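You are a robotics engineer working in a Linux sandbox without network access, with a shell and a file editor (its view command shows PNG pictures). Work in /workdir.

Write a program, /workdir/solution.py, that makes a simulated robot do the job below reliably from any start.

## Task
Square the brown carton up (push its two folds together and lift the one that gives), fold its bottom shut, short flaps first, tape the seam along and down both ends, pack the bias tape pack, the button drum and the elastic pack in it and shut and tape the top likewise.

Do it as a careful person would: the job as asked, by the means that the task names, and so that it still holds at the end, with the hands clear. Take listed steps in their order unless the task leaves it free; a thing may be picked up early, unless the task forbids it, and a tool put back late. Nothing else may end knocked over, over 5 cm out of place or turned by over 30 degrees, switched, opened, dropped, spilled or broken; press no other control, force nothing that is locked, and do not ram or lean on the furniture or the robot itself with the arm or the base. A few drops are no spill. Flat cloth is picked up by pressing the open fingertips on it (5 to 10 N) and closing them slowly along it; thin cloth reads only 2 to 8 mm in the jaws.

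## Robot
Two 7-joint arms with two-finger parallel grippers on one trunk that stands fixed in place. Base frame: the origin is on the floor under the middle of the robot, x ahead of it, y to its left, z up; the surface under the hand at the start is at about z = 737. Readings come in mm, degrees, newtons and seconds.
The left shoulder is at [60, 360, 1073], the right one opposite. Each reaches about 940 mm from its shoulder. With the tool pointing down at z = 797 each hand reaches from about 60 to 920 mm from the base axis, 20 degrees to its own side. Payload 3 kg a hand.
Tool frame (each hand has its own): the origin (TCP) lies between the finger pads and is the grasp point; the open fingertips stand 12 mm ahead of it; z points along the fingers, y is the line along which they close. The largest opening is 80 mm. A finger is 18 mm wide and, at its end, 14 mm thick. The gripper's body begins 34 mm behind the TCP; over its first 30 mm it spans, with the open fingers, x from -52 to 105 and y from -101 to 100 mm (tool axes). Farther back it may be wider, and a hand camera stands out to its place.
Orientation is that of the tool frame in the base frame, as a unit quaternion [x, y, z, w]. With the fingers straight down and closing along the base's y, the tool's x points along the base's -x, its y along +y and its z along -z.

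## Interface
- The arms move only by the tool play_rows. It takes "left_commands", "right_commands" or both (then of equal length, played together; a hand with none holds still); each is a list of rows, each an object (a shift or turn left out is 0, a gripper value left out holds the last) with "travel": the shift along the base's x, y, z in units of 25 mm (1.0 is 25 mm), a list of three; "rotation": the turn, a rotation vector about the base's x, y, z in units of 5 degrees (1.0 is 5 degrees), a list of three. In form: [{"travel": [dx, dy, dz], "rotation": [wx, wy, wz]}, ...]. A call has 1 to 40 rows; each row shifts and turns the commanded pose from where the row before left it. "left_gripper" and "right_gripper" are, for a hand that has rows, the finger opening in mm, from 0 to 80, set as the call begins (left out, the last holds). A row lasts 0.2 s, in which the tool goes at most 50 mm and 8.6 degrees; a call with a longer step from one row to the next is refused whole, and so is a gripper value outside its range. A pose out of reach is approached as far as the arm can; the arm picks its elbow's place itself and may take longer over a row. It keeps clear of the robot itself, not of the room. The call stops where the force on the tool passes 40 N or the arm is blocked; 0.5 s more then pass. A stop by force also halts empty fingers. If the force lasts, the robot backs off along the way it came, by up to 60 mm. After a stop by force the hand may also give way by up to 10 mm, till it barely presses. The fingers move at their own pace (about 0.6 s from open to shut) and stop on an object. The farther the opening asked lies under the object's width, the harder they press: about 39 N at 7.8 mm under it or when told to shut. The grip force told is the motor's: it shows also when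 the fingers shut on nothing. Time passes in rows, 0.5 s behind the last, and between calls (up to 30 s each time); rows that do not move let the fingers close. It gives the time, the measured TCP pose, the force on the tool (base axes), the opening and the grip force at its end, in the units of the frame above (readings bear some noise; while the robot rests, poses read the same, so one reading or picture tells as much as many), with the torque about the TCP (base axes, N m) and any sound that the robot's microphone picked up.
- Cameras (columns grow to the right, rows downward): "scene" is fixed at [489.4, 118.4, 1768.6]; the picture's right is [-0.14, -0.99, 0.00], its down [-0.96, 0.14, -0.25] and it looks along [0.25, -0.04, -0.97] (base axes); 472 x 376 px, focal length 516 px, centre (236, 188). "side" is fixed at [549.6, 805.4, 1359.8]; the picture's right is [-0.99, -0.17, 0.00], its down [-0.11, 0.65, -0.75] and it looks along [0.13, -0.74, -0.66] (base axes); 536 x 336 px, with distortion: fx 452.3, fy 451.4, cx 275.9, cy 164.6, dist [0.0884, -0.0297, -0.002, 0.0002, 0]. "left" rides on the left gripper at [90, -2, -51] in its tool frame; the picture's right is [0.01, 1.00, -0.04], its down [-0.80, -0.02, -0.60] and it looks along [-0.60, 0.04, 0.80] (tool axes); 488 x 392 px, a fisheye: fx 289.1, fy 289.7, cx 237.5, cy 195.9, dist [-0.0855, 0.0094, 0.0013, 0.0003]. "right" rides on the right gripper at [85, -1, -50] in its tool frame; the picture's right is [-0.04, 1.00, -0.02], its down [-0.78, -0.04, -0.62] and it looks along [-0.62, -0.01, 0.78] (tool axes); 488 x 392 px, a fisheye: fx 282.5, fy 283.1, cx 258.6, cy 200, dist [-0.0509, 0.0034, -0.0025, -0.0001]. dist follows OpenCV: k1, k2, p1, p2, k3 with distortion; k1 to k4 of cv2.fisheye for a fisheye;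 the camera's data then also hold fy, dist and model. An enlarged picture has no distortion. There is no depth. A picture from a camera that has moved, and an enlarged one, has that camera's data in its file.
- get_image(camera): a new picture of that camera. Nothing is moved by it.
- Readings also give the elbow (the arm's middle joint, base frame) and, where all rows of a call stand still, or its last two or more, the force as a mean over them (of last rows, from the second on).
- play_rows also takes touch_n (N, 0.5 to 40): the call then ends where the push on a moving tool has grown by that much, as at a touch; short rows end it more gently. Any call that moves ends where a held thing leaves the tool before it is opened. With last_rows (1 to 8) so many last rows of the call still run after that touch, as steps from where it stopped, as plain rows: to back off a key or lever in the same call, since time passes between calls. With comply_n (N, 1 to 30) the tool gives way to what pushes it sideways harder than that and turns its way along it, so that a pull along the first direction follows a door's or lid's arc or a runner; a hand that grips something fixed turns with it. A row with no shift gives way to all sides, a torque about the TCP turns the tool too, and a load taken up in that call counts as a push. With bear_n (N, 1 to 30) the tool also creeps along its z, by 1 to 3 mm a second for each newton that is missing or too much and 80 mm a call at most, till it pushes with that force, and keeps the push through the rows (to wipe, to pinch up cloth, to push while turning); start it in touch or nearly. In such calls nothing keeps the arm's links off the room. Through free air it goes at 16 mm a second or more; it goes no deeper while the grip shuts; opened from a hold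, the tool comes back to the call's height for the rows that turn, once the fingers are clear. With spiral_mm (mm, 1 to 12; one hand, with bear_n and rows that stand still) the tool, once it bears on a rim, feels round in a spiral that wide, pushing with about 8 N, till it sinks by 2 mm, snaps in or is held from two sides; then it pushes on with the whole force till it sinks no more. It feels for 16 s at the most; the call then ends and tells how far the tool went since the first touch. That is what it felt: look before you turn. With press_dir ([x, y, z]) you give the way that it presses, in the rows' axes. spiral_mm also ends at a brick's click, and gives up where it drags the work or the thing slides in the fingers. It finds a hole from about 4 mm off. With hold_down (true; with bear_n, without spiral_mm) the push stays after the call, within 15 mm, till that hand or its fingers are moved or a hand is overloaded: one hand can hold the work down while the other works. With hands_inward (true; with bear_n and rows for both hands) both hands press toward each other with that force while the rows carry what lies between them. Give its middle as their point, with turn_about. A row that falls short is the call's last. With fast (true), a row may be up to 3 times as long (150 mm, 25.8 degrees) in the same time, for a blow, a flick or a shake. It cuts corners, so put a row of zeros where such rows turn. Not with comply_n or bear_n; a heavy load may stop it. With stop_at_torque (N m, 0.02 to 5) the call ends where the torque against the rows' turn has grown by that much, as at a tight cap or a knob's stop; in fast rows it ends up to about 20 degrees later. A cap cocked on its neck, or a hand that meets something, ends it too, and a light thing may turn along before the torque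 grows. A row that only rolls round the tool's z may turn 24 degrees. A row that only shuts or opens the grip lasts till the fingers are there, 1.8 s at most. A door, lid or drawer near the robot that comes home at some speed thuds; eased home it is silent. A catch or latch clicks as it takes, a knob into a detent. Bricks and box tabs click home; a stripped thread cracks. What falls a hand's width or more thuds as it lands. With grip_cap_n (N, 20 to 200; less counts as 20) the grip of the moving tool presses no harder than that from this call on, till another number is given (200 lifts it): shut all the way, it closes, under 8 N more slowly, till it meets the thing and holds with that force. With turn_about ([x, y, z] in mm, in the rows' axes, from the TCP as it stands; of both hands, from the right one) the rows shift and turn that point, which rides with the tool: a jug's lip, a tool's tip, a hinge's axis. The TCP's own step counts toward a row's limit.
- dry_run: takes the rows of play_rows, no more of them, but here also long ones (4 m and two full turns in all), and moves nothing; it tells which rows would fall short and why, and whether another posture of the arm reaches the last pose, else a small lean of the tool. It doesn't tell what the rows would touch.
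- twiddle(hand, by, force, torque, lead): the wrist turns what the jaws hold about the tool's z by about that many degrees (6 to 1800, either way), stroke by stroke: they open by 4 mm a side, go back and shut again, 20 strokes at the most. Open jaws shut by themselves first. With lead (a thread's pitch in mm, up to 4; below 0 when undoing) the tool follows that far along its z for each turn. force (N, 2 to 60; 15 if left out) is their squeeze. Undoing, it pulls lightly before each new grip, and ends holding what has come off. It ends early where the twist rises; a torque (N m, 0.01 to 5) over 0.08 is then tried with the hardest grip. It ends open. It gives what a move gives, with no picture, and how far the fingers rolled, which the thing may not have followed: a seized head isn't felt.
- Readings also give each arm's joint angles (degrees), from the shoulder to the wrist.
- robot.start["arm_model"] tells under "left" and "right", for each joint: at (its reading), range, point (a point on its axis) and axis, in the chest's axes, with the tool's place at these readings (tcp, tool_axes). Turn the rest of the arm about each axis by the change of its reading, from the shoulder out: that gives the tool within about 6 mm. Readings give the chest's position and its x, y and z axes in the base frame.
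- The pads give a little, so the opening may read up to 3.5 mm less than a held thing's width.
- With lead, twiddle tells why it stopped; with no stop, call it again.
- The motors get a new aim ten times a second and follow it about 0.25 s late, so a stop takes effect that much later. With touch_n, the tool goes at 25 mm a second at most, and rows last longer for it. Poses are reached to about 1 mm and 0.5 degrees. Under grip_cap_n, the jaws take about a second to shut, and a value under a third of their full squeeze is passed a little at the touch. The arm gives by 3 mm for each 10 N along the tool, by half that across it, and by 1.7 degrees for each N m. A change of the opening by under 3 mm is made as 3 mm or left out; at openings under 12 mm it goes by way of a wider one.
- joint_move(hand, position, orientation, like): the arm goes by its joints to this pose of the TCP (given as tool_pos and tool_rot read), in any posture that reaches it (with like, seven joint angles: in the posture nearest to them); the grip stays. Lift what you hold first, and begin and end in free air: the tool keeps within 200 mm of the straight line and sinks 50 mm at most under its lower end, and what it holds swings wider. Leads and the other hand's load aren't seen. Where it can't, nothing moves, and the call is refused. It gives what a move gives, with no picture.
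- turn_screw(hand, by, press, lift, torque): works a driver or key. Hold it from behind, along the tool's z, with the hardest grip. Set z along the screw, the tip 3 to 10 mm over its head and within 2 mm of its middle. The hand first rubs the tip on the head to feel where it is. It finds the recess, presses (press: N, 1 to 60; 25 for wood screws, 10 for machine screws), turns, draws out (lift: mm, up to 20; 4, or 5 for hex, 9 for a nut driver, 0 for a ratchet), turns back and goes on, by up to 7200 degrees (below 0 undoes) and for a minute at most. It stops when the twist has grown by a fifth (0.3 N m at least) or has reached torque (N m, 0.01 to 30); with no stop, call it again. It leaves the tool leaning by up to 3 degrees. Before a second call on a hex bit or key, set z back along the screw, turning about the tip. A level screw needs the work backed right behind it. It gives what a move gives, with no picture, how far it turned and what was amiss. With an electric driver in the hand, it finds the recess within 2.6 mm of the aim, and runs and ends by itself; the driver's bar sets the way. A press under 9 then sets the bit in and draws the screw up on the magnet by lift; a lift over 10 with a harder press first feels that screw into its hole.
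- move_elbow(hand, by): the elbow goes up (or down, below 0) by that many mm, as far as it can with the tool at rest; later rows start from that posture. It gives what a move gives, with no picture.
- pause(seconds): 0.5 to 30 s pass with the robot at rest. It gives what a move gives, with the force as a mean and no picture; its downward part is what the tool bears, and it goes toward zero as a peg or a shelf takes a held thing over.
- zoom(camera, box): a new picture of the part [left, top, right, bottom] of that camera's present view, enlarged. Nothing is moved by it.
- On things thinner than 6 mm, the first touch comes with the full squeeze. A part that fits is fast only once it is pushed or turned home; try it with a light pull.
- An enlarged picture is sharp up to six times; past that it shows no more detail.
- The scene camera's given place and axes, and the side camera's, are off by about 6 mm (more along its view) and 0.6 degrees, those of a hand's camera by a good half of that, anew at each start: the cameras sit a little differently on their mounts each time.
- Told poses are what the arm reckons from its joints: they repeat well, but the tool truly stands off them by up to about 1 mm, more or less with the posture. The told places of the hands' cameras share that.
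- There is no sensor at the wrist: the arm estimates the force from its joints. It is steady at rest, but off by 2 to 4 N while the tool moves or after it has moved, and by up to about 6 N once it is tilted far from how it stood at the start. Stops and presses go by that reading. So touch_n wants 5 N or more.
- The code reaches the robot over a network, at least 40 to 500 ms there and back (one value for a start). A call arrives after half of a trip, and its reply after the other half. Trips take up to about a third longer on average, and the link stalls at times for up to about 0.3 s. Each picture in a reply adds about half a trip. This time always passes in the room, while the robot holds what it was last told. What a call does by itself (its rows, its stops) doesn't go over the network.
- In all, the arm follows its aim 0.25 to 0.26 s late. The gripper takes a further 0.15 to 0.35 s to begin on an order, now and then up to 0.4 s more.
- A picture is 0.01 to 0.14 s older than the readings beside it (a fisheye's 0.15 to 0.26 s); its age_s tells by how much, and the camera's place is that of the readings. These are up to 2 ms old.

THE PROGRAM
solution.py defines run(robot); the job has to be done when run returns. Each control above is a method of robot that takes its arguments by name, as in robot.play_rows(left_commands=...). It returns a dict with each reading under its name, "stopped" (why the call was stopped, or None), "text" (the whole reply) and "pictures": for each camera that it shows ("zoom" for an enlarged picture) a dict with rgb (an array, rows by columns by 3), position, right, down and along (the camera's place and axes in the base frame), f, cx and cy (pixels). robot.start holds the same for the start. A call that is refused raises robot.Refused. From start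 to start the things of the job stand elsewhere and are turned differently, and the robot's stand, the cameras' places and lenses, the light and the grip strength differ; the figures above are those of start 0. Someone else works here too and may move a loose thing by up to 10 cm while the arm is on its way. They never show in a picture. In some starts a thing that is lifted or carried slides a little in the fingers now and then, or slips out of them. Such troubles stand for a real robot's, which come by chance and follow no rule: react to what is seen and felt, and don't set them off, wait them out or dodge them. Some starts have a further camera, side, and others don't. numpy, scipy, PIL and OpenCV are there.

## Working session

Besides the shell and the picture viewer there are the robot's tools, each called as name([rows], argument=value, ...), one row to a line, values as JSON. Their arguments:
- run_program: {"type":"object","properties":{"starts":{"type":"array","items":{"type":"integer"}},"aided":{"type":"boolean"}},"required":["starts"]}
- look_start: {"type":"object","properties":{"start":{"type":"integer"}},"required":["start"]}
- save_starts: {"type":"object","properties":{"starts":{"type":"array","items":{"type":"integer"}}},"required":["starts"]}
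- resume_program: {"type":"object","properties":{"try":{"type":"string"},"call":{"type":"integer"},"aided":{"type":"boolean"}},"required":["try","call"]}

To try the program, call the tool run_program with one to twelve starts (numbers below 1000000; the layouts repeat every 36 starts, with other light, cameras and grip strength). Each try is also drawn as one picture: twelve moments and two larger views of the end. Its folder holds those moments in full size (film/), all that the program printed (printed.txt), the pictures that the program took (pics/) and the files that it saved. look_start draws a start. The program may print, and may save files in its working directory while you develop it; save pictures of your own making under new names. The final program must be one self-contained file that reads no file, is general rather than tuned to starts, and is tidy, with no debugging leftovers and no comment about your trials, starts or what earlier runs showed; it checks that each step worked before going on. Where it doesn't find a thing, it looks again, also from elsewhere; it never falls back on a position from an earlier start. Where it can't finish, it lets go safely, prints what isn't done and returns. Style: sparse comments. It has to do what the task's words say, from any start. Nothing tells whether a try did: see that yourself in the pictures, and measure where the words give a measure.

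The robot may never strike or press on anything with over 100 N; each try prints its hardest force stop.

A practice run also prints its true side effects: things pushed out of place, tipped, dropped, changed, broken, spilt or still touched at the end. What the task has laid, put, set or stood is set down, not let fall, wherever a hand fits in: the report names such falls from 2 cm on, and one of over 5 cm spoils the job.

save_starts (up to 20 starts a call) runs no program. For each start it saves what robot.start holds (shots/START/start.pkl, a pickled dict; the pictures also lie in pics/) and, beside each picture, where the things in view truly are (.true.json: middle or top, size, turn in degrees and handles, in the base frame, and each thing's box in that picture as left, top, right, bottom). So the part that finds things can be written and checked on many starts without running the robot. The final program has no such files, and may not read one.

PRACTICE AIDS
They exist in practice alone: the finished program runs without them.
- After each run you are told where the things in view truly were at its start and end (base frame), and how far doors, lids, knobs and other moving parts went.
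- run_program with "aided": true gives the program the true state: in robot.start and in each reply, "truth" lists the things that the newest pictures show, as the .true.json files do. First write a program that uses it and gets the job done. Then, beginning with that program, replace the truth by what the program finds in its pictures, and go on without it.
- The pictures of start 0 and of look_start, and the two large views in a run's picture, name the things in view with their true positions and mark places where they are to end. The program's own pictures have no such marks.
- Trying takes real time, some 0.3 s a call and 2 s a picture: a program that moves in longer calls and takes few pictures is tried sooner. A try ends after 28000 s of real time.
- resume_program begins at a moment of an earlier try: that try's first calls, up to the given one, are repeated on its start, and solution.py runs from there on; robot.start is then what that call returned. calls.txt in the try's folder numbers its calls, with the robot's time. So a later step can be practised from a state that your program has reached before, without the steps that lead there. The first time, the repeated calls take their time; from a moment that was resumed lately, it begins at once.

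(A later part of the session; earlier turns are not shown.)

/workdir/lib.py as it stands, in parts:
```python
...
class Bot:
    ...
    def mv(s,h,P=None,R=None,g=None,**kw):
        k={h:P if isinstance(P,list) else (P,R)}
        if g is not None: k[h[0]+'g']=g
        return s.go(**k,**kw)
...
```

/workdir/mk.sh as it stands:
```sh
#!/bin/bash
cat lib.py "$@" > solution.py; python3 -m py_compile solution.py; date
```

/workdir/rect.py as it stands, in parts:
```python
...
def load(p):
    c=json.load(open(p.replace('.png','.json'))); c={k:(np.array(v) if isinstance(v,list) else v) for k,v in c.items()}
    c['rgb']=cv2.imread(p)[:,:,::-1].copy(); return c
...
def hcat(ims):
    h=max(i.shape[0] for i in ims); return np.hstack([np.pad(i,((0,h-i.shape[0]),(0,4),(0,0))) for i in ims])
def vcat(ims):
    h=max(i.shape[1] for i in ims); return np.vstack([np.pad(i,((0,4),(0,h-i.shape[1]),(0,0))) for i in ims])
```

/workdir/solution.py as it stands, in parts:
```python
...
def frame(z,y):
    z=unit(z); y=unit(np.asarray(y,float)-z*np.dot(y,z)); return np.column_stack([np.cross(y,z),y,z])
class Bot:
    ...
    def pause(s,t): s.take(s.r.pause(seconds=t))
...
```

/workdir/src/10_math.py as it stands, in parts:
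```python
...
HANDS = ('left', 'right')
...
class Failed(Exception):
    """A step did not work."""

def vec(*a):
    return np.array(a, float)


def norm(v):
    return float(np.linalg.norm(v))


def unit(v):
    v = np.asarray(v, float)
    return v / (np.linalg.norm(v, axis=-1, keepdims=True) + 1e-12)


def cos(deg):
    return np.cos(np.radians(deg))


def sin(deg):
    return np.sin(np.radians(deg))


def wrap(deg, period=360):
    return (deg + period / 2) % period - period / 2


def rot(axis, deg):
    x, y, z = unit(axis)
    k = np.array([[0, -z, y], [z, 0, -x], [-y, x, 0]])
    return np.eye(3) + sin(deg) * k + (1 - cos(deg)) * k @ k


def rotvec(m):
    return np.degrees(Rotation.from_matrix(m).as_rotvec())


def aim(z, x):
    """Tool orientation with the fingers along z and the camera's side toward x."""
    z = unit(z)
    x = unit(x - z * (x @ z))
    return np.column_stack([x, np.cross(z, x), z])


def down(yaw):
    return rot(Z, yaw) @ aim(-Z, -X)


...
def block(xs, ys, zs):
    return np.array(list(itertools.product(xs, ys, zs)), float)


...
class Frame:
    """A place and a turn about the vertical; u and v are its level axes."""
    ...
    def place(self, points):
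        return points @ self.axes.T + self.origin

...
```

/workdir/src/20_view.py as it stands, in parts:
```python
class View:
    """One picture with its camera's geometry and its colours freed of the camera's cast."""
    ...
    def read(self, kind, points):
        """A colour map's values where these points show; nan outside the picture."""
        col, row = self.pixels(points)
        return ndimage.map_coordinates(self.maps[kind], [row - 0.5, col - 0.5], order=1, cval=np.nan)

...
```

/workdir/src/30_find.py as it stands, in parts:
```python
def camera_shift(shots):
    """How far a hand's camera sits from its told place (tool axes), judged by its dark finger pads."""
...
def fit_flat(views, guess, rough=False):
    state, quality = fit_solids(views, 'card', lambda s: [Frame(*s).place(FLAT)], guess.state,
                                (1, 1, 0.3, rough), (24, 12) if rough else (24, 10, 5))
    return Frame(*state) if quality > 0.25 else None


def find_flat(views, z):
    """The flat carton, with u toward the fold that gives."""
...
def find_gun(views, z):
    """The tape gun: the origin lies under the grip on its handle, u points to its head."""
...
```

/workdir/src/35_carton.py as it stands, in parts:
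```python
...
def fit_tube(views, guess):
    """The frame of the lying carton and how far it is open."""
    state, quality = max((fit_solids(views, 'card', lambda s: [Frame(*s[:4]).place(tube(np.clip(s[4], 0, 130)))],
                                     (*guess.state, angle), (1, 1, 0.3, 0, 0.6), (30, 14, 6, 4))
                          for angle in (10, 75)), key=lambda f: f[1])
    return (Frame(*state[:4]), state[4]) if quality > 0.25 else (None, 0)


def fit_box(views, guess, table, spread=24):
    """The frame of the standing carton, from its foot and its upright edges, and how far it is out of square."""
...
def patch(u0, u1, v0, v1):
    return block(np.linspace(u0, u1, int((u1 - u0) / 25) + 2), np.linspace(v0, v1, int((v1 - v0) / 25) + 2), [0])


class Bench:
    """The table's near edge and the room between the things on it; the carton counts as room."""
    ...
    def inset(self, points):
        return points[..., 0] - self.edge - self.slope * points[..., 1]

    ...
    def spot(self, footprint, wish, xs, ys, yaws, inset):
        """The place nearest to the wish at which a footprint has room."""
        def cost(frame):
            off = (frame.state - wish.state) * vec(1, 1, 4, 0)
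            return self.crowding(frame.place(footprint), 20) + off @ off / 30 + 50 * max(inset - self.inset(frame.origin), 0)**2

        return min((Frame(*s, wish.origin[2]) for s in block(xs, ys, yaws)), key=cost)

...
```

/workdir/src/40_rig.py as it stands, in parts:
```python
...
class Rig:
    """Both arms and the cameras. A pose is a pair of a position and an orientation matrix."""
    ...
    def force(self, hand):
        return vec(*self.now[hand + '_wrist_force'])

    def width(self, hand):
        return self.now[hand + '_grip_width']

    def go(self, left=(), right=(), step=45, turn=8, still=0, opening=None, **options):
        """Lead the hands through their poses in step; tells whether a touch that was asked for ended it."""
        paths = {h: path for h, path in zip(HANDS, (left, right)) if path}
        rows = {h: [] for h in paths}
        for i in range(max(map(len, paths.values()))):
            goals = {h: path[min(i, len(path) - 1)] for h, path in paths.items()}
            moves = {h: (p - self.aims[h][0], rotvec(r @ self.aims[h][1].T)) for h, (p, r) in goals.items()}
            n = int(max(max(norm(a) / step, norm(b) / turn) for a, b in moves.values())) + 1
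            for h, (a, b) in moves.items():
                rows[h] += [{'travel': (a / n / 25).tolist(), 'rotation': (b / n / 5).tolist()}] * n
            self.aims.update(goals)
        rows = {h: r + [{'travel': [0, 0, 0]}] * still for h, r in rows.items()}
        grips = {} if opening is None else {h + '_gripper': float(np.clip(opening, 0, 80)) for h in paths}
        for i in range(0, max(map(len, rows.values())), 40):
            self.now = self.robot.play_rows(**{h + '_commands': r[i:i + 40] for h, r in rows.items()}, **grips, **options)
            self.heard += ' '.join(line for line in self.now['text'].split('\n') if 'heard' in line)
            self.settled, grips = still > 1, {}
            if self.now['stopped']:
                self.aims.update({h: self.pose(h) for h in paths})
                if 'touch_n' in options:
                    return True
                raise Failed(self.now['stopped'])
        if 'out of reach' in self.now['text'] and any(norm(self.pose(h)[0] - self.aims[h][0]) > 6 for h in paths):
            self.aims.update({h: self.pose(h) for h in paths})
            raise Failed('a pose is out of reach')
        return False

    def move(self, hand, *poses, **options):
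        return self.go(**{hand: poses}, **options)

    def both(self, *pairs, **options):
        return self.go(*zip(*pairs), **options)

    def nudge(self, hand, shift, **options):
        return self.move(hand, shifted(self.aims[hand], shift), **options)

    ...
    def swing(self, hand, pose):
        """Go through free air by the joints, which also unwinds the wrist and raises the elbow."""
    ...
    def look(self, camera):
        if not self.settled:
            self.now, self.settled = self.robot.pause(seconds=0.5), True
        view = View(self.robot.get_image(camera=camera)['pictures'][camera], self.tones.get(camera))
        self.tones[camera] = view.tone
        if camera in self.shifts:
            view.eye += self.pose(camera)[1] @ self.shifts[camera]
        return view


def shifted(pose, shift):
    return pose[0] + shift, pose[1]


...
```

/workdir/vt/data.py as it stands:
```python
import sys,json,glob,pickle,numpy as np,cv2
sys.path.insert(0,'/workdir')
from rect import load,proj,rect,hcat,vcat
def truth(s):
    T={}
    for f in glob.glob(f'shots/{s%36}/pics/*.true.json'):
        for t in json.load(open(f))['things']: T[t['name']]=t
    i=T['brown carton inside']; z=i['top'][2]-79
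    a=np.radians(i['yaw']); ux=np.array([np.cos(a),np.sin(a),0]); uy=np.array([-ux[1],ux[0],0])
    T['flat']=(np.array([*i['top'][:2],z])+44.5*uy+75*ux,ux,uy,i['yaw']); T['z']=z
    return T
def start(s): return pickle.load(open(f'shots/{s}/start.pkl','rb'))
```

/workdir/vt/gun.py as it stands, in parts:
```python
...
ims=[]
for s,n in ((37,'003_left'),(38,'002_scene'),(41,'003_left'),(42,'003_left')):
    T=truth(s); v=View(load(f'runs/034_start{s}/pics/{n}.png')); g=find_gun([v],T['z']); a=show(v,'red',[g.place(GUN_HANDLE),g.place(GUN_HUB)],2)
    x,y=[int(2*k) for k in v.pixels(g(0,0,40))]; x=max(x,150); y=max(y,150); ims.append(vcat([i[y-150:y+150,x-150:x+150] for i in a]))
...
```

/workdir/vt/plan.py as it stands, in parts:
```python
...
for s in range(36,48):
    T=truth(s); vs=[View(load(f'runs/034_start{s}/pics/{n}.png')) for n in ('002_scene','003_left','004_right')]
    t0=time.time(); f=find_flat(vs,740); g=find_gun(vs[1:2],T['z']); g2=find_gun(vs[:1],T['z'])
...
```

```bash
cd /workdir && cat > src/50_job.py <<'E'
TIP = 12.4
RIM_UPSIDE_DOWN, RIM_UPRIGHT = 173, 99.5


class Job:
    """The carton's frame has u along its seam, to the right or away, and its origin level with the upper flaps' creases."""

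    def __init__(self, robot):
        self.rig = Rig(robot)
        self.table, self.flat, self.box, self.gun = 740.0, None, None, None
        self.bench, self.lay_at, self.fold_at, self.tape_at = None, None, None, None

    def steps(self):
        return [
            ('find the carton and the tape gun', self.survey),
            ('slide the carton into reach', self.slide),
            ('square the carton up', self.square),
            ('stand it upside down', self.stand_up),
        ]

    def retry(self, action, times=3):
        for _ in range(times - 1):
            try:
                return action()
            except Failed as trouble:
                print('Trying again:', trouble)
                self.lift_hands()
        return action()

    def lift_hands(self, height=300, hands=HANDS):
        rig = self.rig
        rig.go(**{h: [shifted(rig.aims[h], Z * max(self.table + height - rig.aims[h][0][2], 0))] for h in hands}, step=25)

    def within_reach(self, hand, point, reach=750):
        out = (point - self.rig.arms[hand].shoulder) * (1, 1, 0)
        return point - unit(out) * max(norm(out) - reach, 0)

    def travel(self, pair):
        """Bring both hands to these poses, by the joints where they have far to turn."""
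        rig = self.rig
        if all(norm(rotvec(pose[1] @ rig.aims[h][1].T)) < 95 for h, pose in zip(HANDS, pair)):
            rig.both(pair)
        else:
            for hand, pose in zip(HANDS, pair):
                rig.swing(hand, pose)

    def watch(self, middle, half, height, yaw=0):
        """Look at a place from its left and from its right."""
        at = Frame(*middle[:2], yaw, self.table)
        self.travel([(self.within_reach(h, at(0, s * half, height)), down(yaw - s * 90)) for h, s in zip(HANDS, (1, -1))])
        return [self.rig.look(h) for h in HANDS]

    def overview(self, n=0):
        x, y, yaw = ((430, 0, 25), (480, 110, 40), (480, -110, 10))[n % 3]
        self.travel([(vec(x, y + 520, 1120), down(-yaw)), (vec(x, y - 330, 1120), down(yaw))])
        return [self.rig.look(camera) for camera in ('left', 'right', 'scene')]

    def survey(self):
        rig = self.rig
        shots = {h: [(View(rig.now['pictures'][h]), *rig.pose(h), rig.width(h))] for h in HANDS}
        for hand, view in zip(HANDS, self.overview()):
            rig.shifts[hand] = camera_shift(shots[hand] + [(view, *rig.pose(hand), rig.width(hand))])
        self.map_bench()

    def map_bench(self):
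        for n in range(3):
            views = self.overview(n)
            self.flat = find_flat(views, self.table)
            self.table = self.flat.origin[2] if self.flat and not self.bench else self.table
            self.gun = find_gun(views[:1], self.table) or find_gun(views[2:], self.table)
            if self.flat and self.gun:
                break
        else:
            raise Failed('the tape gun is not in sight' if self.flat else 'the carton is not in sight')
        by_hands, by_scene = fit_flat(views[:2], self.flat), fit_flat(views[2:], self.flat)
        if by_hands and by_scene:
            self.flat = by_hands
            views[2].eye += by_hands.origin - by_scene.origin
        self.bench = bench = Bench(views, self.flat, self.gun)
        self.tape_at = bench.spot(np.vstack([patch(-130, 222, -110, 110), patch(-110, 110, -160, 260)]), Frame(560, 110, 10, self.table),
                                  range(530, 571, 10), range(20, 211, 10), [10], 130)
        lane = self.tape_at.origin[1]
        self.fold_at = bench.spot(np.vstack([patch(-135, 135, -90, 135), patch(-235, 235, 20, 70)]), Frame(470, lane, -90, self.table),
                                  range(400, 521, 10), np.arange(-40, 41, 10) + lane, [-90], 100)
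        self.lay_at = bench.spot(np.vstack([patch(-215, 215, -130, 130), patch(-345, 345, -30, 30), patch(-280, -215, -105, 105)]),
                                 Frame(490, 60, -90, self.table), range(380, 541, 15), range(-60, 181, 15), (-96, -90, -84), 100)

    def see_flat(self):
        for _ in range(4):
            found = fit_flat(self.watch(self.flat.origin, 170, 170), self.flat)
            if found is None:
                self.map_bench()
                continue
            moved, self.flat = norm(found.origin - self.flat.origin), found
            if moved < 25:
                return
        raise Failed('the flat carton is not in sight')

    def feel(self, hand, depth):
        """Lower a hand until its fingertips touch; gives the height of what they touch."""
        if not self.rig.nudge(hand, -depth * Z, step=2, touch_n=7):
            raise Failed('the fingers met nothing')
        return self.rig.pose(hand)[0][2] - TIP

    def slide(self):
        for _ in range(7):
            self.see_flat()
            if norm((self.flat.origin - self.lay_at.origin)[:2]) < 15 and abs(wrap(self.flat.yaw - self.lay_at.yaw)) < 4:
                return
            route = self.bench.route(self.flat, self.lay_at)
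            whole = abs(route[-1].yaw - self.flat.yaw)
            share = whole / np.ceil(whole / 62 + 1e-6)
            self.drag([self.flat] + [f for f in route if abs(f.yaw - self.flat.yaw) < share + 1])
        raise Failed('the carton does not slide')

    def drag(self, frames):
        """Slide the flat carton through these frames under a fingertip of each hand."""
        rig = self.rig
        spots = block(range(-160, 161, 20), range(-105, 106, 35), [0])
        tracks = np.array([f.place(spots) for f in frames])
        strain = [np.maximum(np.linalg.norm((tracks - rig.arms[h].shoulder)[..., :2], axis=2).max(0) - 755, 0)
                  + np.maximum(25 - self.bench.inset(tracks).min(0), 0) for h in HANDS]
        apart = (tracks[:, :, None, 1] - tracks[:, None, :, 1]).min(0)
        cost = (20 * (strain[0][:, None] + strain[1] + np.maximum(225 - apart, 0))
                + np.linalg.norm(spots[:, None] + spots, axis=2) + np.linalg.norm(spots[:, None] - spots, axis=2) / 2)
        pair = spots[list(np.unravel_index(cost.argmin(), cost.shape))]
        middle = (frames[0].yaw + frames[-1].yaw) / 2

        def poses(frame, heights):
            return [(vec(*frame.place(p)[:2], z), down(frame.yaw - middle - s * 90)) for p, z, s in zip(pair, heights, (1, -1))]

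        rig.both(poses(frames[0], [self.table + 110] * 2), poses(frames[0], [self.table + 38] * 2), opening=0, step=25, still=1)
        tops = vec(*(self.feel(h, 36) for h in HANDS))
        self.table = tops.mean() - 10.5
        rig.both(poses(frames[0], tops + TIP - 3.5), step=2)
        self.flat = Frame(*frames[-1].state[:3], self.table)
        try:
            rig.both(*(poses(f, tops + TIP - 3.5) for f in frames[1:]), step=18, turn=5)
        except Failed as trouble:
            print('Sliding stopped:', trouble)
        self.lift_hands(110)

    def square(self):
        for _ in range(4):
            try:
                self.open_tube()
            except Failed as trouble:
                print('Squaring stopped:', trouble)
            self.lift_hands(260)
            found, angle = fit_tube(self.watch(self.flat(-60, 0, 0), 230, 280), self.flat)
            self.flat = found or self.flat
            if angle > 65:
                return
            if angle < 12:
                self.slide()
        raise Failed('the carton does not stay open')

    def open_tube(self):
        """Push the folds together, lift the one that gives, then bend the creases past square so that they stay."""
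        rig, flat = self.rig, self.flat
        stop, lever = down(flat.yaw), down(flat.yaw + 180)
        rig.both(*(((flat(-207, 0, w), stop), (flat(207, 0, w), lever)) for w in (110, 30)), opening=40, step=25, still=1)
        level = self.feel('left', 28)
        if abs(level - self.table) > 5.5:
            raise Failed('a finger came down on the carton')
        self.table = level
        self.flat = flat = Frame(*flat.state[:3], level)

        def arc(angle):
            return flat(44 + 150 * cos(angle), 0, 10 + 150 * sin(angle)), lever

        def fork(angle, off):
            lean = np.interp(angle, (20, 90, 140), (20, 55, 80))
            out = [flat.u * cos(a) + Z * sin(a) for a in (angle, lean, max(lean, 40))]
            return flat(35, 0, 2) + out[0] * (152 + off) + out[1] * 6, aim(-out[2], -flat.v)

        rig.both(((flat(-207, 0, 13.5), stop), (flat(207, 0, 14), lever)), step=5)
        rig.both(((flat(-197, 0, 13.5), stop), (flat(197, 0, 14), lever)), ((flat(-185, 0, 13.5), stop), (flat(185, 0, 17.5), lever)), step=3)
        if (rig.force('right') - rig.force('left')) @ flat.u < 18:
            raise Failed('the folds are not between the fingers')
        rig.move('right', *((flat(183 - w * w / 300, 0, 17.5 + w), lever) for w in (4, 12, 20, 30, 40)), step=3)
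        rig.move('left', (flat(-193, 0, 13.5), stop))
        rig.move('right', arc(20), arc(30), arc(45), step=8)
        rig.move('left', (flat(-200, 0, 15.5), rot(flat.v, -25) @ stop))
        rig.move('right', *map(arc, (60, 75, 60, 45, 35, 25)), shifted(arc(25), flat.u * 30), step=10)
        rig.move('right', (flat(230, 0, 160), lever), shifted(fork(25, 50), Z * 80), opening=12)
        rig.move('right', shifted(fork(25, 25), Z * 4), step=25)
        self.insist('right', shifted(fork(27, -5), Z * 2), fork(40, -6), fork(55, -6))
        rig.move('left', (flat(-199, 0, 21), rot(flat.v, -30) @ stop))
        self.insist('right', fork(70, -7), fork(82, -8))
        rig.move('left', *(shifted(rig.aims['left'], flat.u * u + Z * w) for u, w in ((-15, 10), (-20, 70), (-70, 210))), step=25)
        self.insist('right', *(fork(*a) for a in ((90, -8), (100, -6), (110, -4), (120, -3), (130, -2), (120, 8), (100, 20), (80, 45))))

    def insist(self, hand, *poses):
        """Go on where a fold slipping from between the fingertips ends a move."""
        for pose in poses:
            try:
                self.rig.move(hand, pose, step=9)
            except Slipped:
                self.rig.move(hand, pose, step=9)

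    def see_box(self, guess, lane):
        """Find the standing carton near a guess; gives how far it is out of square."""
        for half, height, spread in ((235, 300, 24), (300, 380, 120)):
            found, skew = fit_box(self.watch(guess.origin, half, height, lane), guess, self.table, spread)
            if found:
                self.box = found
                return skew
        raise Failed('the carton is not where it was set')

    def stand_up(self):
        rig = self.rig
        flat, angle = fit_tube([rig.look(h) for h in HANDS], self.flat)
        middle, goal = flat(-75 + 116 * cos(angle) / sin(angle), 0, 120), Frame(*self.fold_at.state[:3], self.table)

        def clamp(point, gap, roll, u):
            return [(point + s * u * (124 + gap), aim(-s * u, rot(-u, roll) @ Z)) for s in (-1, 1)]

        self.travel(clamp(middle + Z * 160, 70, 0, flat.u))
        rig.both(clamp(middle + Z * 70, 30, 0, flat.u), clamp(middle, 20, 0, flat.u), opening=40, step=25)
        rig.both(clamp(middle, -3, 0, flat.u), step=4)
        rig.both(clamp(middle + Z * 90, -3, 0, flat.u), clamp(goal(0, 42, 210), -3, 90, goal.u), clamp(goal(0, 42, 140), -3, 90, goal.u), step=15)
        rig.both(clamp(goal(0, 42, 126), -3, 90, goal.u), step=3)
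        rig.both(clamp(goal(0, 42, 127), 25, 90, goal.u), step=8)
        rig.both(clamp(goal(0, 42, 200), 30, 90, goal.u), clamp(goal(0, 42, 330), 110, 90, goal.u))
        self.see_box(Frame(*goal.state[:3], self.table + RIM_UPSIDE_DOWN), 0)

    def let_go(self):
        self.lift_hands()


E
cat > src/90_run.py <<'E'
def run(robot):
    job = Job(robot)
    steps = job.steps()
    for i, (_, step) in enumerate(steps):
        try:
            step()
        except (Failed, robot.Refused) as trouble:
            print(f'Stopped: {trouble}. Not done: ' + '; '.join(name for name, _ in steps[i:]))
            job.let_go()
            return
    print('The carton is packed and taped.')
E
python3 - <<'E'
import re
p='/workdir/src/10_math.py'; s=open(p).read()
s=s.replace('''def vec(*a):''','''class Slipped(Failed):
    """What a hand held has left it."""


def vec(*a):''',1); open(p,'w').write(s)
p='/workdir/src/40_rig.py'; s=open(p).read()
s=s.replace('''                if 'touch_n' in options:
                    return True
''','''                if 'left the tool' in self.now['text']:
                    raise Slipped(self.now['stopped'])
                if 'touch_n' in options:
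                    return True
'''); open(p,'w').write(s)
E
cat > dev.py <<'E'


# ---- development wrapper ----
import builtins, pickle, base64, zlib, sys, traceback, time
np.set_printoptions(precision=1, suppress=True, linewidth=200)
_log = open('log.txt', 'w'); _moves = open('moves.txt', 'w')
def _g(v, p='%.0f'): return ','.join(p % x for x in v)
class Spy:
    def __init__(s, robot, n=0):
        s.r = robot; s.start = robot.start; s.Refused = robot.Refused; s.n = n; s.T = {}; s.t = 0; s.take(robot.start); s.rig = None
    def take(s, r):
        s.fresh = set(); s.t = r.get('time_s', s.t)
        for t in r.get('truth') or []: s.T[t['name']] = t; s.fresh.add(t['name'])
    def ang(s, n):
        n = 'brown carton ' + n
        return '%.0f' % s.T[n]['now'] if n in s.fresh else '?'
    def truth(s):
        if not s.fresh: return ''
        o = 'W%s B[%s] T[%s]' % (s.ang('left wall') if s.ang('left wall') != '?' else s.ang('right wall'), *[' '.join(s.ang('%s %s flap' % (a, e)) for a in ('left', 'right', 'front', 'back')) for e in ('bottom', 'top')])
        c = s.T['brown carton'] if 'brown carton' in s.fresh else None
        if c:
            a = c['yaw']
            if c['tilt'] < 30: o += ' flat %s y%.0f t%.0f' % (_g(vec(*c['centre']) + 75 * vec(cos(a), sin(a), 0)), a, c['tilt'])
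            elif 'brown carton back wall' in s.fresh: o += ' box %s y%.0f t%.0f' % (_g((vec(*c['centre']) + s.T['brown carton back wall']['centre']) / 2), a, c['tilt'])
            else: o += ' front %s y%.0f t%.0f' % (_g(c['centre']), a, c['tilt'])
        return o
    def things(s):
        return ' | '.join('%s %s y%.0f t%.0f' % (n.split()[-2], _g(s.T[n]['centre']), s.T[n]['yaw'], s.T[n]['tilt']) for n in ('red tape gun', *GOODS) if n in s.fresh)
    def __getattr__(s, name):
        def call(**k):
            f = sys._getframe(1)
            while f and not (isinstance(f.f_locals.get('self'), Job) and f.f_code.co_name not in ('insist', 'travel')): f = f.f_back
            where = f.f_code.co_name if f else ''
            try: r = getattr(s.r, name)(**k)
            except s.Refused as e:
                print('REFUSED', where, name, e); raise
            s.n += 1; s.take(r)
            if 'left_tool_pos' in r:
                hs = ' '.join('%s %s F%s w%.0f' % (h[0].upper(), _g(r[h + '_tool_pos']), _g(r[h + '_wrist_force']), r[h + '_grip_width']) for h in HANDS)
                extra = ' | '.join(l for l in r['text'].split('\n') if not l.startswith(('left_', 'right_', 'time_s', 'chest', 'stops so far', 'hardest', 'truth')))
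                extra = extra.replace('the force on the tool changed by as much as was asked', 'touch').split('; the commanded')[0].split('(the readings')[0]
                if name != 'pause': builtins.print(s.n, where, hs, s.truth(), extra, '#', *[_g(r[h + '_joint angles']) for h in HANDS], '#', s.things(), file=_moves, flush=True)
                if extra and name != 'pause' and not extra.rstrip().endswith(('touch', 'rip', 'snap')) and 'mean' not in extra: print('>>', where, extra)
            else: builtins.print(s.n, where, name, k.get('camera'), file=_moves, flush=True)
            return {k: v for k, v in r.items() if k != 'truth'}
        return call
def print(*a): builtins.print('[%d %.0fs]' % (_spy.n, _spy.t), *a, file=_log, flush=True)
def _show(x):
    if isinstance(x, Frame): return '(%s)' % _g(x.state, '%.1f')
    if isinstance(x, (tuple, list)): return ' '.join(map(_show, x))
    if isinstance(x, float): return '%.2f' % x
    return str(x).replace('\n', '')
def _trace(name):
    f = globals()[name]
    def g(*a, **k):
        r = f(*a, **k); print('  ', name, *[x for x in a if isinstance(x, str)], _show(r), '~', _spy.things() if 'g' in name.split('_')[1][0] else _spy.truth()); return r
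    globals()[name] = g
for _n in TRACE:
    if _n in globals(): _trace(_n)
def _pack(x):
    if isinstance(x, (Frame, Bench, Arm, Rig, Job)): return ('@' + type(x).__name__, {k: _pack(v) for k, v in x.__dict__.items() if k not in ('robot', 'now')})
    if isinstance(x, dict): return {k: _pack(v) for k, v in x.items()}
    if isinstance(x, (list, tuple)): return type(x)(_pack(v) for v in x)
    if isinstance(x, View): return None
    if isinstance(x, np.ndarray) and x.size > 9999: return x.round().astype(np.float32)
    return x
def _unpack(x):
    if isinstance(x, tuple) and len(x) == 2 and isinstance(x[0], str) and x[0][:1] == '@':
        o = object.__new__(globals()[x[0][1:]]); o.__dict__.update(_unpack(x[1])); return o
    if isinstance(x, dict): return {k: _unpack(v) for k, v in x.items()}
    if isinstance(x, (list, tuple)): return type(x)(_unpack(v) for v in x)
    return x
def run(robot):
    global _spy
    if RESUME:
        first, n, state = pickle.loads(zlib.decompress(base64.b64decode(RESUME)))
        _spy = Spy(robot, n); old = _unpack(state); now = robot.start if 'left_tool_pos' in robot.start else _spy.pause(seconds=0.5)
        init = Rig.__init__; Rig.__init__ = lambda s, r: None; job = Job(_spy); job.__dict__.update(old.__dict__); job.rig.robot = _spy; job.rig.now = now
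        for h in HANDS:
            if norm(job.rig.aims[h][0] - job.rig.pose(h)[0]) > 12: print('DIVERGED', h, job.rig.aims[h][0], job.rig.pose(h)[0]); job.rig.aims[h] = job.rig.pose(h)
    else:
        first = 0; _spy = Spy(robot); job = Job(_spy)
    t0 = time.time()
    for i, (name, step) in list(enumerate(job.steps()))[first:LAST]:
        try: step()
        except Exception as e:
            print('FAILED', i, name, repr(e), _spy.truth(), ' < '.join('%s:%d' % (f.name, f.lineno) for f in traceback.extract_tb(e.__traceback__)[:0:-1]))
            for c in ('scene', 'left', 'right'): _spy.get_image(camera=c)
            if LETGO: job.let_go()
            return
        print('done', i, name, _spy.truth(), _show([job.lay_at, job.fold_at, job.tape_at]) if i == 0 else '')
        open('state_%d_%d.txt' % (i + 1, _spy.n), 'w').write(base64.b64encode(zlib.compress(pickle.dumps((i + 1, _spy.n, _pack(job))))).decode())
    if 'extra' in globals(): extra(job)
    print('END real %.0f s' % (time.time() - t0))
E
cat > build.py <<'E'
#!/usr/bin/env python3
"""build.py final | build.py dev [last] [run_dir step] [extra.py]"""
import sys,glob,py_compile,os,time
src='\n\n\n'.join(open(f).read().strip('\n') for f in sorted(glob.glob('/workdir/src/*.py')))+'\n'
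src=src.replace('\n\n\n    def ','\n\n    def ')
a=sys.argv[1:]
if a[0]=='dev':
    ex=[x for x in a if x.endswith('.py')]; a=[x for x in a if x not in ex]
    last=int(a[1]) if len(a)>1 else 99; res=''
    if len(a)>2:
        f=glob.glob(f'/workdir/runs/{a[2]}*/state_{a[3]}_*.txt')[0]; res=open(f).read(); print('resume',f)
    src+=f"\nLAST={last}\nLETGO={os.environ.get('LETGO',0)}\nRESUME={res!r}\nTRACE={os.environ.get('TRACE','fit_flat fit_tube fit_box find_gun fit_goods fit_gun_in_hand see_tape').split()!r}\n"+open('/workdir/dev.py').read()+''.join(open(x).read() for x in ex)
open('/workdir/solution.py','w').write(src); py_compile.compile('/workdir/solution.py',doraise=True); print(time.ctime())
E
chmod +x build.py; ./build.py final; cat > vt/bench.py <<'E'
from data import *
import time
exec(open('solution.py').read())
np.set_printoptions(precision=1,suppress=True,linewidth=200)
ims=[]
for s in range(36,48):
    vs=[View(load(f'runs/034_start{s}/pics/{n}.png')) for n in ('003_left','004_right','002_scene')]
    j=object.__new__(Job); j.table=740.; j.bench=None; j.overview=lambda n=0:vs
    t0=time.time(); j.map_bench(); t1=time.time(); r=j.bench.route(j.flat,j.lay_at)
    print(s,j.flat.state,'edge',round(j.bench.edge),round(j.bench.slope,2),j.lay_at.state[:3],j.fold_at.state[:2],j.tape_at.state[:2],round(t1-t0,1),round(time.time()-t1,1))
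    im=np.dstack([(j.bench.gaps>0)*200*(j.bench.inset(PLAN)>0)+40]*3).astype(np.uint8)
    def poly(f,a,b,c,d,col):
        p=((f.place(np.array([(a,c,0),(b,c,0),(b,d,0),(a,d,0)],float))-PLAN[0,0])[:,1::-1]/4).astype(np.int32); cv2.polylines(im,[p],True,col)
    for f in [j.flat]+r[2::3]: poly(f,-185,185,-127,127,(0,160,0))
    poly(j.lay_at,-345,345,-25,25,(0,0,255)); poly(j.fold_at,-114,114,-79,79,(255,0,0)); poly(j.tape_at,-114,222,-79,79,(255,0,255))
    im=im[::-1,::-1].copy(); cv2.putText(im,str(s),(5,15),0,.5,(0,0,255)); ims.append(im)
cv2.imwrite('m.png',vcat([hcat(ims[i:i+4]) for i in (0,4,8)]))
E
python3 vt/bench.py
```

```text
Mon Jan  4 10:15:28 2027
36 [671.  196.4 268.  735.6] edge 359 0.07 [485.  60. -96.] [470. 110.] [560. 110.] 2.0 0.1
37 [607.1  70.3 263.8 747. ] edge 254 0.08 [380.  15. -90.] [470.  70.] [530.  50.] 1.8 0.1
38 [598.9 207.  182.5 734.6] edge 303 -0.07 [455.  60. -96.] [470.  90.] [560.  90.] 2.0 0.1
39 [678.9 211.7 255.6 744.7] edge 348 0.02 [470.  60. -96.] [470. 110.] [560. 110.] 2.0 0.1
40 [573.9 151.7 266.  740.4] edge 266 0.12 [395. 165. -96.] [400. 140.] [570. 100.] 1.9 0.1
41 [686.4 146.3 286.5 739.4] edge 384 -0.08 [485.  60. -90.] [480. 110.] [560. 110.] 2.0 0.1
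42 [641.2 136.  265.9 749.5] edge 284 0.1 [425.  75. -96.] [470. 120.] [550. 120.] 1.9 0.1
43 [693.9 169.5 255.7 737.3] edge 383 0.05 [485.  45. -90.] [490. 120.] [550. 120.] 1.8 0.1
44 [521.9 275.  187.3 740.5] edge 304 -0.1 [380. 180. -96.] [400. 210.] [530. 210.] 1.9 0.1
45 [637.7 105.  278.2 750.5] edge 284 -0.1 [380.  30. -90.] [430.  70.] [560.  70.] 1.9 0.1
46 [585.7  37.2 258.8 737.1] edge 283 -0.02 [455.  75. -96.] [470. 110.] [550. 110.] 1.7 0.1
47 [670.5 222.9 266.2 748.5] edge 354 -0.07 [485.  60. -90.] [470. 110.] [560. 110.] 1.8 0.1
```

View /workdir/m.png

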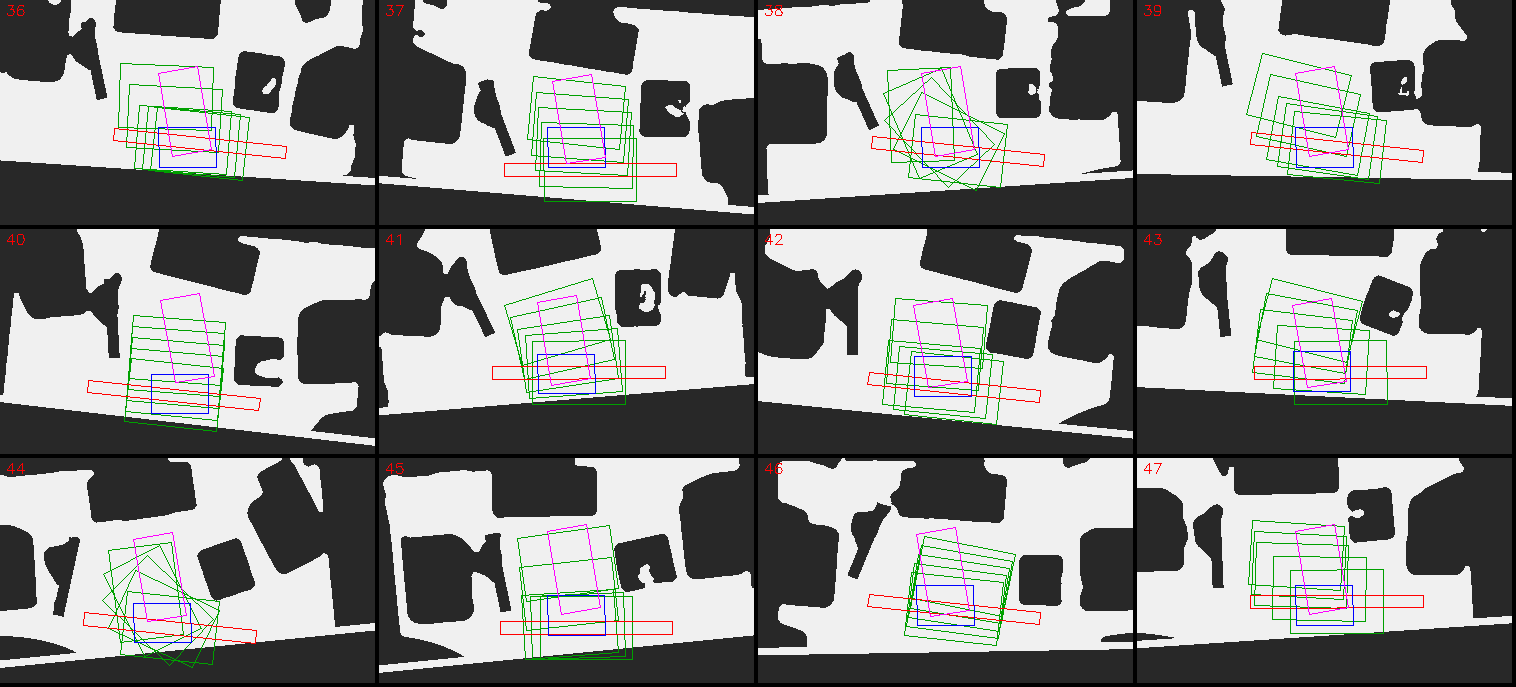

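```bash
cd /workdir && ./build.py dev && cat > lg.sh <<'E'
#!/bin/bash
# lg.sh [run-prefix] : logs of the last batch
p=${1:-$(ls runs | tail -1 | cut -c1-3)}
for d in runs/$p*; do echo "## $d"; grep -v "${X:-^$}" $d/log.txt | grep "${G:-.}" | cut -c1-${W:-190} | tail -${N:-60}; done; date
E
cat > mv.sh <<'E'
#!/bin/bash
# mv.sh run from to [fields]
awk -v a=$2 -v b=$3 '$1>=a && $1<=b' runs/$1*/moves.txt | grep -v get_image | cut -d'#' -f${4:-1} | cut -c1-${W:-220}
E
chmod +x lg.sh mv.sh
```

```text
Mon Jan  4 10:16:09 2027
```

run_program(starts=[37,38,41], aided=true)

```text
start 37: the program ran to its end; ended at 218 s after 116 calls; force stops 2, the hardest at 40 N; side effects: none; picture: runs/035_start37/film.png
truly, at the start (base frame, mm): brown carton middle [611.0, 144.0, 749.0], turned -97.0 degrees; bias tape pack middle [610.0, -323.0, 774.0], turned -122.0 degrees; brown carton inside top [567.0, 149.0, 825.0], turned -97.0 degrees; button drum middle [553.0, -251.0, 775.0], turned 112.0 degrees; elastic pack middle [667.0, -256.0, 773.0], turned 54.0 degrees; red tape gun middle [578.0, 400.0, 776.0], turned 20.0 degrees; brown carton left wall middle [615.0, 178.0, 755.0], turned to 2.0 degrees (shut 90.0, open 0.0); brown carton left bottom flap middle [531.0, 188.0, 755.0], turned to 0.0 degrees (shut 90.0, open 0.0); brown carton left top flap middle [700.0, 169.0, 755.0], turned to 0.0 degrees (shut 90.0, open 0.0); brown carton front bottom flap middle [523.0, 154.0, 749.0], turned to 0.0 degrees (shut 90.0, open 0.0); brown carton front top flap middle [700.0, 133.0, 749.0], turned to 0.0 degrees (shut 90.0, open 0.0); order board middle [614.0, -286.0, 753.0], turned -92.0 degrees; brown carton back wall middle [594.0, -5.0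, 758.0], turned to 178.0 degrees (shut 90.0, open 0.0); brown carton back bottom flap middle [506.0, 5.0, 758.0], turned to 0.0 degrees (shut 90.0, open 0.0); carton leaflet middle [874.0, 40.0, 880.0], turned -100.0 degrees; small yellow t-shirt middle [473.0, -529.0, 797.0], its own corners (two of the hem, then the upper outer ends) [[484.0, -608.0, 767.0], [470.0, -536.0, 767.0], [568.0, -473.0, 767.0], [401.0, -590.0, 767.0]], the middle of its top edge [490.0, -444.0, 771.0], 20% lying open
truly, at the end (base frame, mm): brown carton middle [391.0, 70.0, 873.0], turned -90.0 degrees; bias tape pack middle [610.0, -323.0, 774.0], turned -122.0 degrees; brown carton inside top [468.0, 69.0, 918.0], turned -90.0 degrees; button drum middle [553.0, -251.0, 775.0], turned 112.0 degrees; elastic pack middle [667.0, -256.0, 773.0], turned 54.0 degrees; brown carton left bottom flap middle [469.0, 181.0, 958.0], turned to 0.0 degrees (shut 90.0, open 0.0); brown carton right bottom flap middle [468.0, -43.0, 958.0], turned to -0.1 degrees (shut 90.0, open 0.0); brown carton left wall middle [469.0, 181.0, 873.0], turned to 90.2 degrees (shut 90.0, open 0.0); brown carton right wall middle [468.0, -43.0, 873.0], turned to 90.2 degrees (shut 90.0, open 0.0); brown carton back bottom flap middle [545.0, 69.0, 962.0], turned to 0.0 degrees (shut 90.0, open 0.0); brown carton front bottom flap middle [391.0, 70.0, 962.0], turned to 0.0 degrees (shut 90.0, open 0.0); brown carton back wall middle [545.0, 69.0, 873.0], turned to 89.8 degrees (shut 90.0, open 0.0); brown carton left top flap middle [469.0, 181.0, 789.0], turned to 0.3 degrees (shut 90.0, open 0.0); brown carton right top flap middle [467.0, -43.0, 789.0], turned to -0.1 degrees (shut 90.0, open 0.0); red tape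 gun middle [584.0, 400.0, 776.0], turned 13.0 degrees; brown carton back top flap middle [545.0, 69.0, 785.0], turned to -0.1 degrees (shut 90.0, open 0.0)
truly, parts that move: brown carton left wall turns from 90 (shut) to 0 (open) degrees: 2 at the start, 2 to 135 on the way, 90.2 at the end; brown carton left bottom flap turns from 90 (shut) to 0 (open) degrees: 0 at the start, 0 to 0 on the way, 0 at the end; brown carton left top flap turns from 90 (shut) to 0 (open) degrees: 0 at the start, 0 to 0.3 on the way, 0.3 at the end; brown carton front bottom flap turns from 90 (shut) to 0 (open) degrees: 0 at the start, 0 to 0 on the way, 0 at the end; brown carton front top flap turns from 90 (shut) to 0 (open) degrees: 0 at the start, 0 to 2.4 on the way, 1.7 at the end; brown carton back wall turns from 90 (shut) to 0 (open) degrees: 178 at the start, 45 to 178 on the way, 89.8 at the end; brown carton back bottom flap turns from 90 (shut) to 0 (open) degrees: 0 at the start, 0 to 0 on the way, 0 at the end; brown carton right wall turns from 90 (shut) to 0 (open) degrees: 2 at the start, 2 to 135 on the way, 90.2 at the end

start 38: the program ran to its end; ended at 253 s after 125 calls; force stops 2, the hardest at 43 N; side effects: none; picture: runs/035_start38/film.png
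truly, at the start (base frame, mm): bias tape pack middle [686.0, -218.0, 756.0], turned -125.0 degrees; brown carton inside top [672.0, 257.0, 809.0], turned -178.0 degrees; button drum middle [629.0, -138.0, 757.0], turned -90.0 degrees; elastic pack middle [716.0, -143.0, 755.0], turned -170.0 degrees; order board middle [679.0, -182.0, 736.0], turned -90.0 degrees; brown carton back bottom flap middle [520.0, 295.0, 741.0], turned to 0.0 degrees (shut 90.0, open 0.0); brown carton back wall middle [524.0, 206.0, 741.0], turned to 178.0 degrees (shut 90.0, open 0.0); brown carton back top flap middle [527.0, 118.0, 741.0], turned to 0.0 degrees (shut 90.0, open 0.0); small yellow t-shirt middle [721.0, -423.0, 783.0], its own corners (two of the hem, then the upper outer ends) [[725.0, -503.0, 752.0], [717.0, -431.0, 752.0], [819.0, -374.0, 752.0], [644.0, -478.0, 752.0]], the middle of its top edge [744.0, -339.0, 756.0], 21% lying open; brown carton right top flap middle [492.0, 120.0, 735.0], turned to -0.0 degrees (shut 90.0, open 0.0); brown carton front top flap middle [677.0, 124.0, 732.0], turned to 0.0 degrees (shut 90.0, open 0.0); brown carton left top flap middle [712.0, 129.0, 739.0], turned to 0.0 degrees (shut 90.0, open 0.0); brown carton front bottom flap middle [670.0, 301.0, 732.0], turned to 0.0 degrees (shut 90.0, open 0.0); dark willow basket middle [730.0, -427.0, 769.0], turned 0.0 degrees; brown carton left bottom flap middle [705.0, 299.0, 739.0], turned to 0.0 degrees (shut 90.0, open 0.0); brown carton left wall middle [708.0, 214.0, 739.0], turned to 2.0 degrees (shut 90.0, open 0.0)
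truly, at the end (base frame, mm): brown carton middle [391.0, 92.0, 857.0], turned -90.0 degrees; bias tape pack middle [686.0, -218.0, 756.0], turned -125.0 degrees; brown carton inside top [468.0, 92.0, 901.0], turned -90.0 degrees; button drum middle [629.0, -138.0, 757.0], turned -90.0 degrees; elastic pack middle [716.0, -143.0, 755.0], turned -170.0 degrees; brown carton right bottom flap middle [468.0, -21.0, 942.0], turned to -0.1 degrees (shut 90.0, open 0.0); brown carton left bottom flap middle [468.0, 202.0, 942.0], turned to 0.4 degrees (shut 90.0, open 0.0); brown carton right wall middle [468.0, -21.0, 857.0], turned to 89.3 degrees (shut 90.0, open 0.0); brown carton left wall middle [468.0, 203.0, 857.0], turned to 89.3 degrees (shut 90.0, open 0.0); brown carton back bottom flap middle [545.0, 90.0, 946.0], turned to 0.1 degrees (shut 90.0, open 0.0); brown carton front bottom flap middle [391.0, 92.0, 946.0], turned to 0.1 degrees (shut 90.0, open 0.0); brown carton back wall middle [545.0, 90.0, 857.0], turned to 90.7 degrees (shut 90.0, open 0.0); brown carton right top flap middle [468.0, -21.0, 772.0], turned to -0.2 degrees (shut 90.0, open 0.0); brown carton left top flap middle [468.0, 203.0, 772.0], turned to 0.0 degrees (shut 90.0, open 0.0); brown carton back top flap middle [545.0, 90.0, 768.0], turned to 0.2 degrees (shut 90.0, open 0.0); order board middle [679.0, -182.0, 736.0], turned -90.0 degrees
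truly, parts that move: brown carton back bottom flap turns from 90 (shut) to 0 (open) degrees: 0 at the start, 0 to 0.1 on the way, 0.1 at the end; brown carton back wall turns from 90 (shut) to 0 (open) degrees: 178 at the start, 45 to 178 on the way, 90.7 at the end; brown carton back top flap turns from 90 (shut) to 0 (open) degrees: 0 at the start, 0 to 0.6 on the way, 0.2 at the end; brown carton right top flap turns from 90 (shut) to 0 (open) degrees: -0 at the start, -0.2 to -0 on the way, -0.2 at the end; brown carton front top flap turns from 90 (shut) to 0 (open) degrees: 0 at the start, 0 to 1.5 on the way, 1.5 at the end; brown carton left top flap turns from 90 (shut) to 0 (open) degrees: 0 at the start, 0 to 0 on the way, 0 at the end; brown carton front bottom flap turns from 90 (shut) to 0 (open) degrees: 0 at the start, 0 to 0.1 on the way, 0.1 at the end; brown carton left bottom flap turns from 90 (shut) to 0 (open) degrees: 0 at the start, 0 to 0.4 on the way, 0.4 at the end

start 41: the program ran to its end; ended at 134 s after 79 calls; force stops 0; side effects: none; picture: runs/035_start41/film.png
truly, at the start (base frame, mm): brown carton middle [665.0, 221.0, 743.0], turned -74.0 degrees; bias tape pack middle [756.0, -217.0, 767.0], turned -15.0 degrees; brown carton inside top [622.0, 208.0, 819.0], turned -74.0 degrees; button drum middle [733.0, -135.0, 766.0], turned -81.0 degrees; elastic pack middle [833.0, -148.0, 766.0], turned 102.0 degrees; brown carton left bottom flap middle [574.0, 231.0, 749.0], turned to 0.0 degrees (shut 90.0, open 0.0); brown carton front bottom flap middle [580.0, 196.0, 743.0], turned to 0.0 degrees (shut 90.0, open 0.0); brown carton left wall middle [655.0, 254.0, 749.0], turned to 2.0 degrees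 (shut 90.0, open 0.0); order board middle [777.0, -177.0, 746.0], turned -89.0 degrees; brown carton right bottom flap middle [634.0, 19.0, 745.0], turned to -0.0 degrees (shut 90.0, open 0.0); brown carton back bottom flap middle [621.0, 52.0, 752.0], turned to 0.0 degrees (shut 90.0, open 0.0); brown carton left top flap middle [737.0, 278.0, 749.0], turned to 0.0 degrees (shut 90.0, open 0.0)
truly, at the end (base frame, mm): brown carton middle [399.0, 109.0, 867.0], turned -90.0 degrees; bias tape pack middle [757.0, -222.0, 767.0], turned -13.0 degrees; brown carton inside top [476.0, 109.0, 912.0], turned -90.0 degrees; button drum middle [731.0, -140.0, 766.0], turned -79.0 degrees; elastic pack middle [832.0, -151.0, 766.0], turned 104.0 degrees; brown carton right bottom flap middle [475.0, -2.0, 952.0], turned to -0.1 degrees (shut 90.0, open 0.0); brown carton left bottom flap middle [477.0, 221.0, 952.0], turned to 0.0 degrees (shut 90.0, open 0.0); brown carton right wall middle [475.0, -2.0, 867.0], turned to 90.5 degrees (shut 90.0, open 0.0); brown carton left wall middle [477.0, 221.0, 867.0], turned to 90.5 degrees (shut 90.0, open 0.0); brown carton back bottom flap middle [552.0, 110.0, 956.0], turned to 0.5 degrees (shut 90.0, open 0.0); brown carton front bottom flap middle [399.0, 109.0, 956.0], turned to 0.1 degrees (shut 90.0, open 0.0); brown carton back wall middle [553.0, 110.0, 867.0], turned to 89.5 degrees (shut 90.0, open 0.0); brown carton right top flap middle [475.0, -2.0, 782.0], turned to -0.0 degrees (shut 90.0, open 0.0); brown carton left top flap middle [477.0, 221.0, 782.0], turned to 0.0 degrees (shut 90.0, open 0.0); brown carton back top flap middle [553.0, 110.0, 779.0], turned to 0.1 degrees (shut 90.0, open 0.0); brown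 carton front top flap middle [399.0, 109.0, 779.0], turned to 0.3 degrees (shut 90.0, open 0.0)
truly, parts that move: brown carton left bottom flap turns from 90 (shut) to 0 (open) degrees: 0 at the start, 0 to 0 on the way, 0 at the end; brown carton front bottom flap turns from 90 (shut) to 0 (open) degrees: 0 at the start, 0 to 0.1 on the way, 0.1 at the end; brown carton left wall turns from 90 (shut) to 0 (open) degrees: 2 at the start, 2 to 135 on the way, 90.5 at the end; brown carton right bottom flap turns from 90 (shut) to 0 (open) degrees: -0 at the start, -0.1 to -0 on the way, -0.1 at the end; brown carton back bottom flap turns from 90 (shut) to 0 (open) degrees: 0 at the start, 0 to 0.5 on the way, 0.5 at the end; brown carton left top flap turns from 90 (shut) to 0 (open) degrees: 0 at the start, 0 to 0 on the way, 0 at the end; brown carton back wall turns from 90 (shut) to 0 (open) degrees: 178 at the start, 45 to 178 on the way, 89.5 at the end; brown carton front top flap turns from 90 (shut) to 0 (open) degrees: 0 at the start, -0.1 to 0.3 on the way, 0.3 at the end
```

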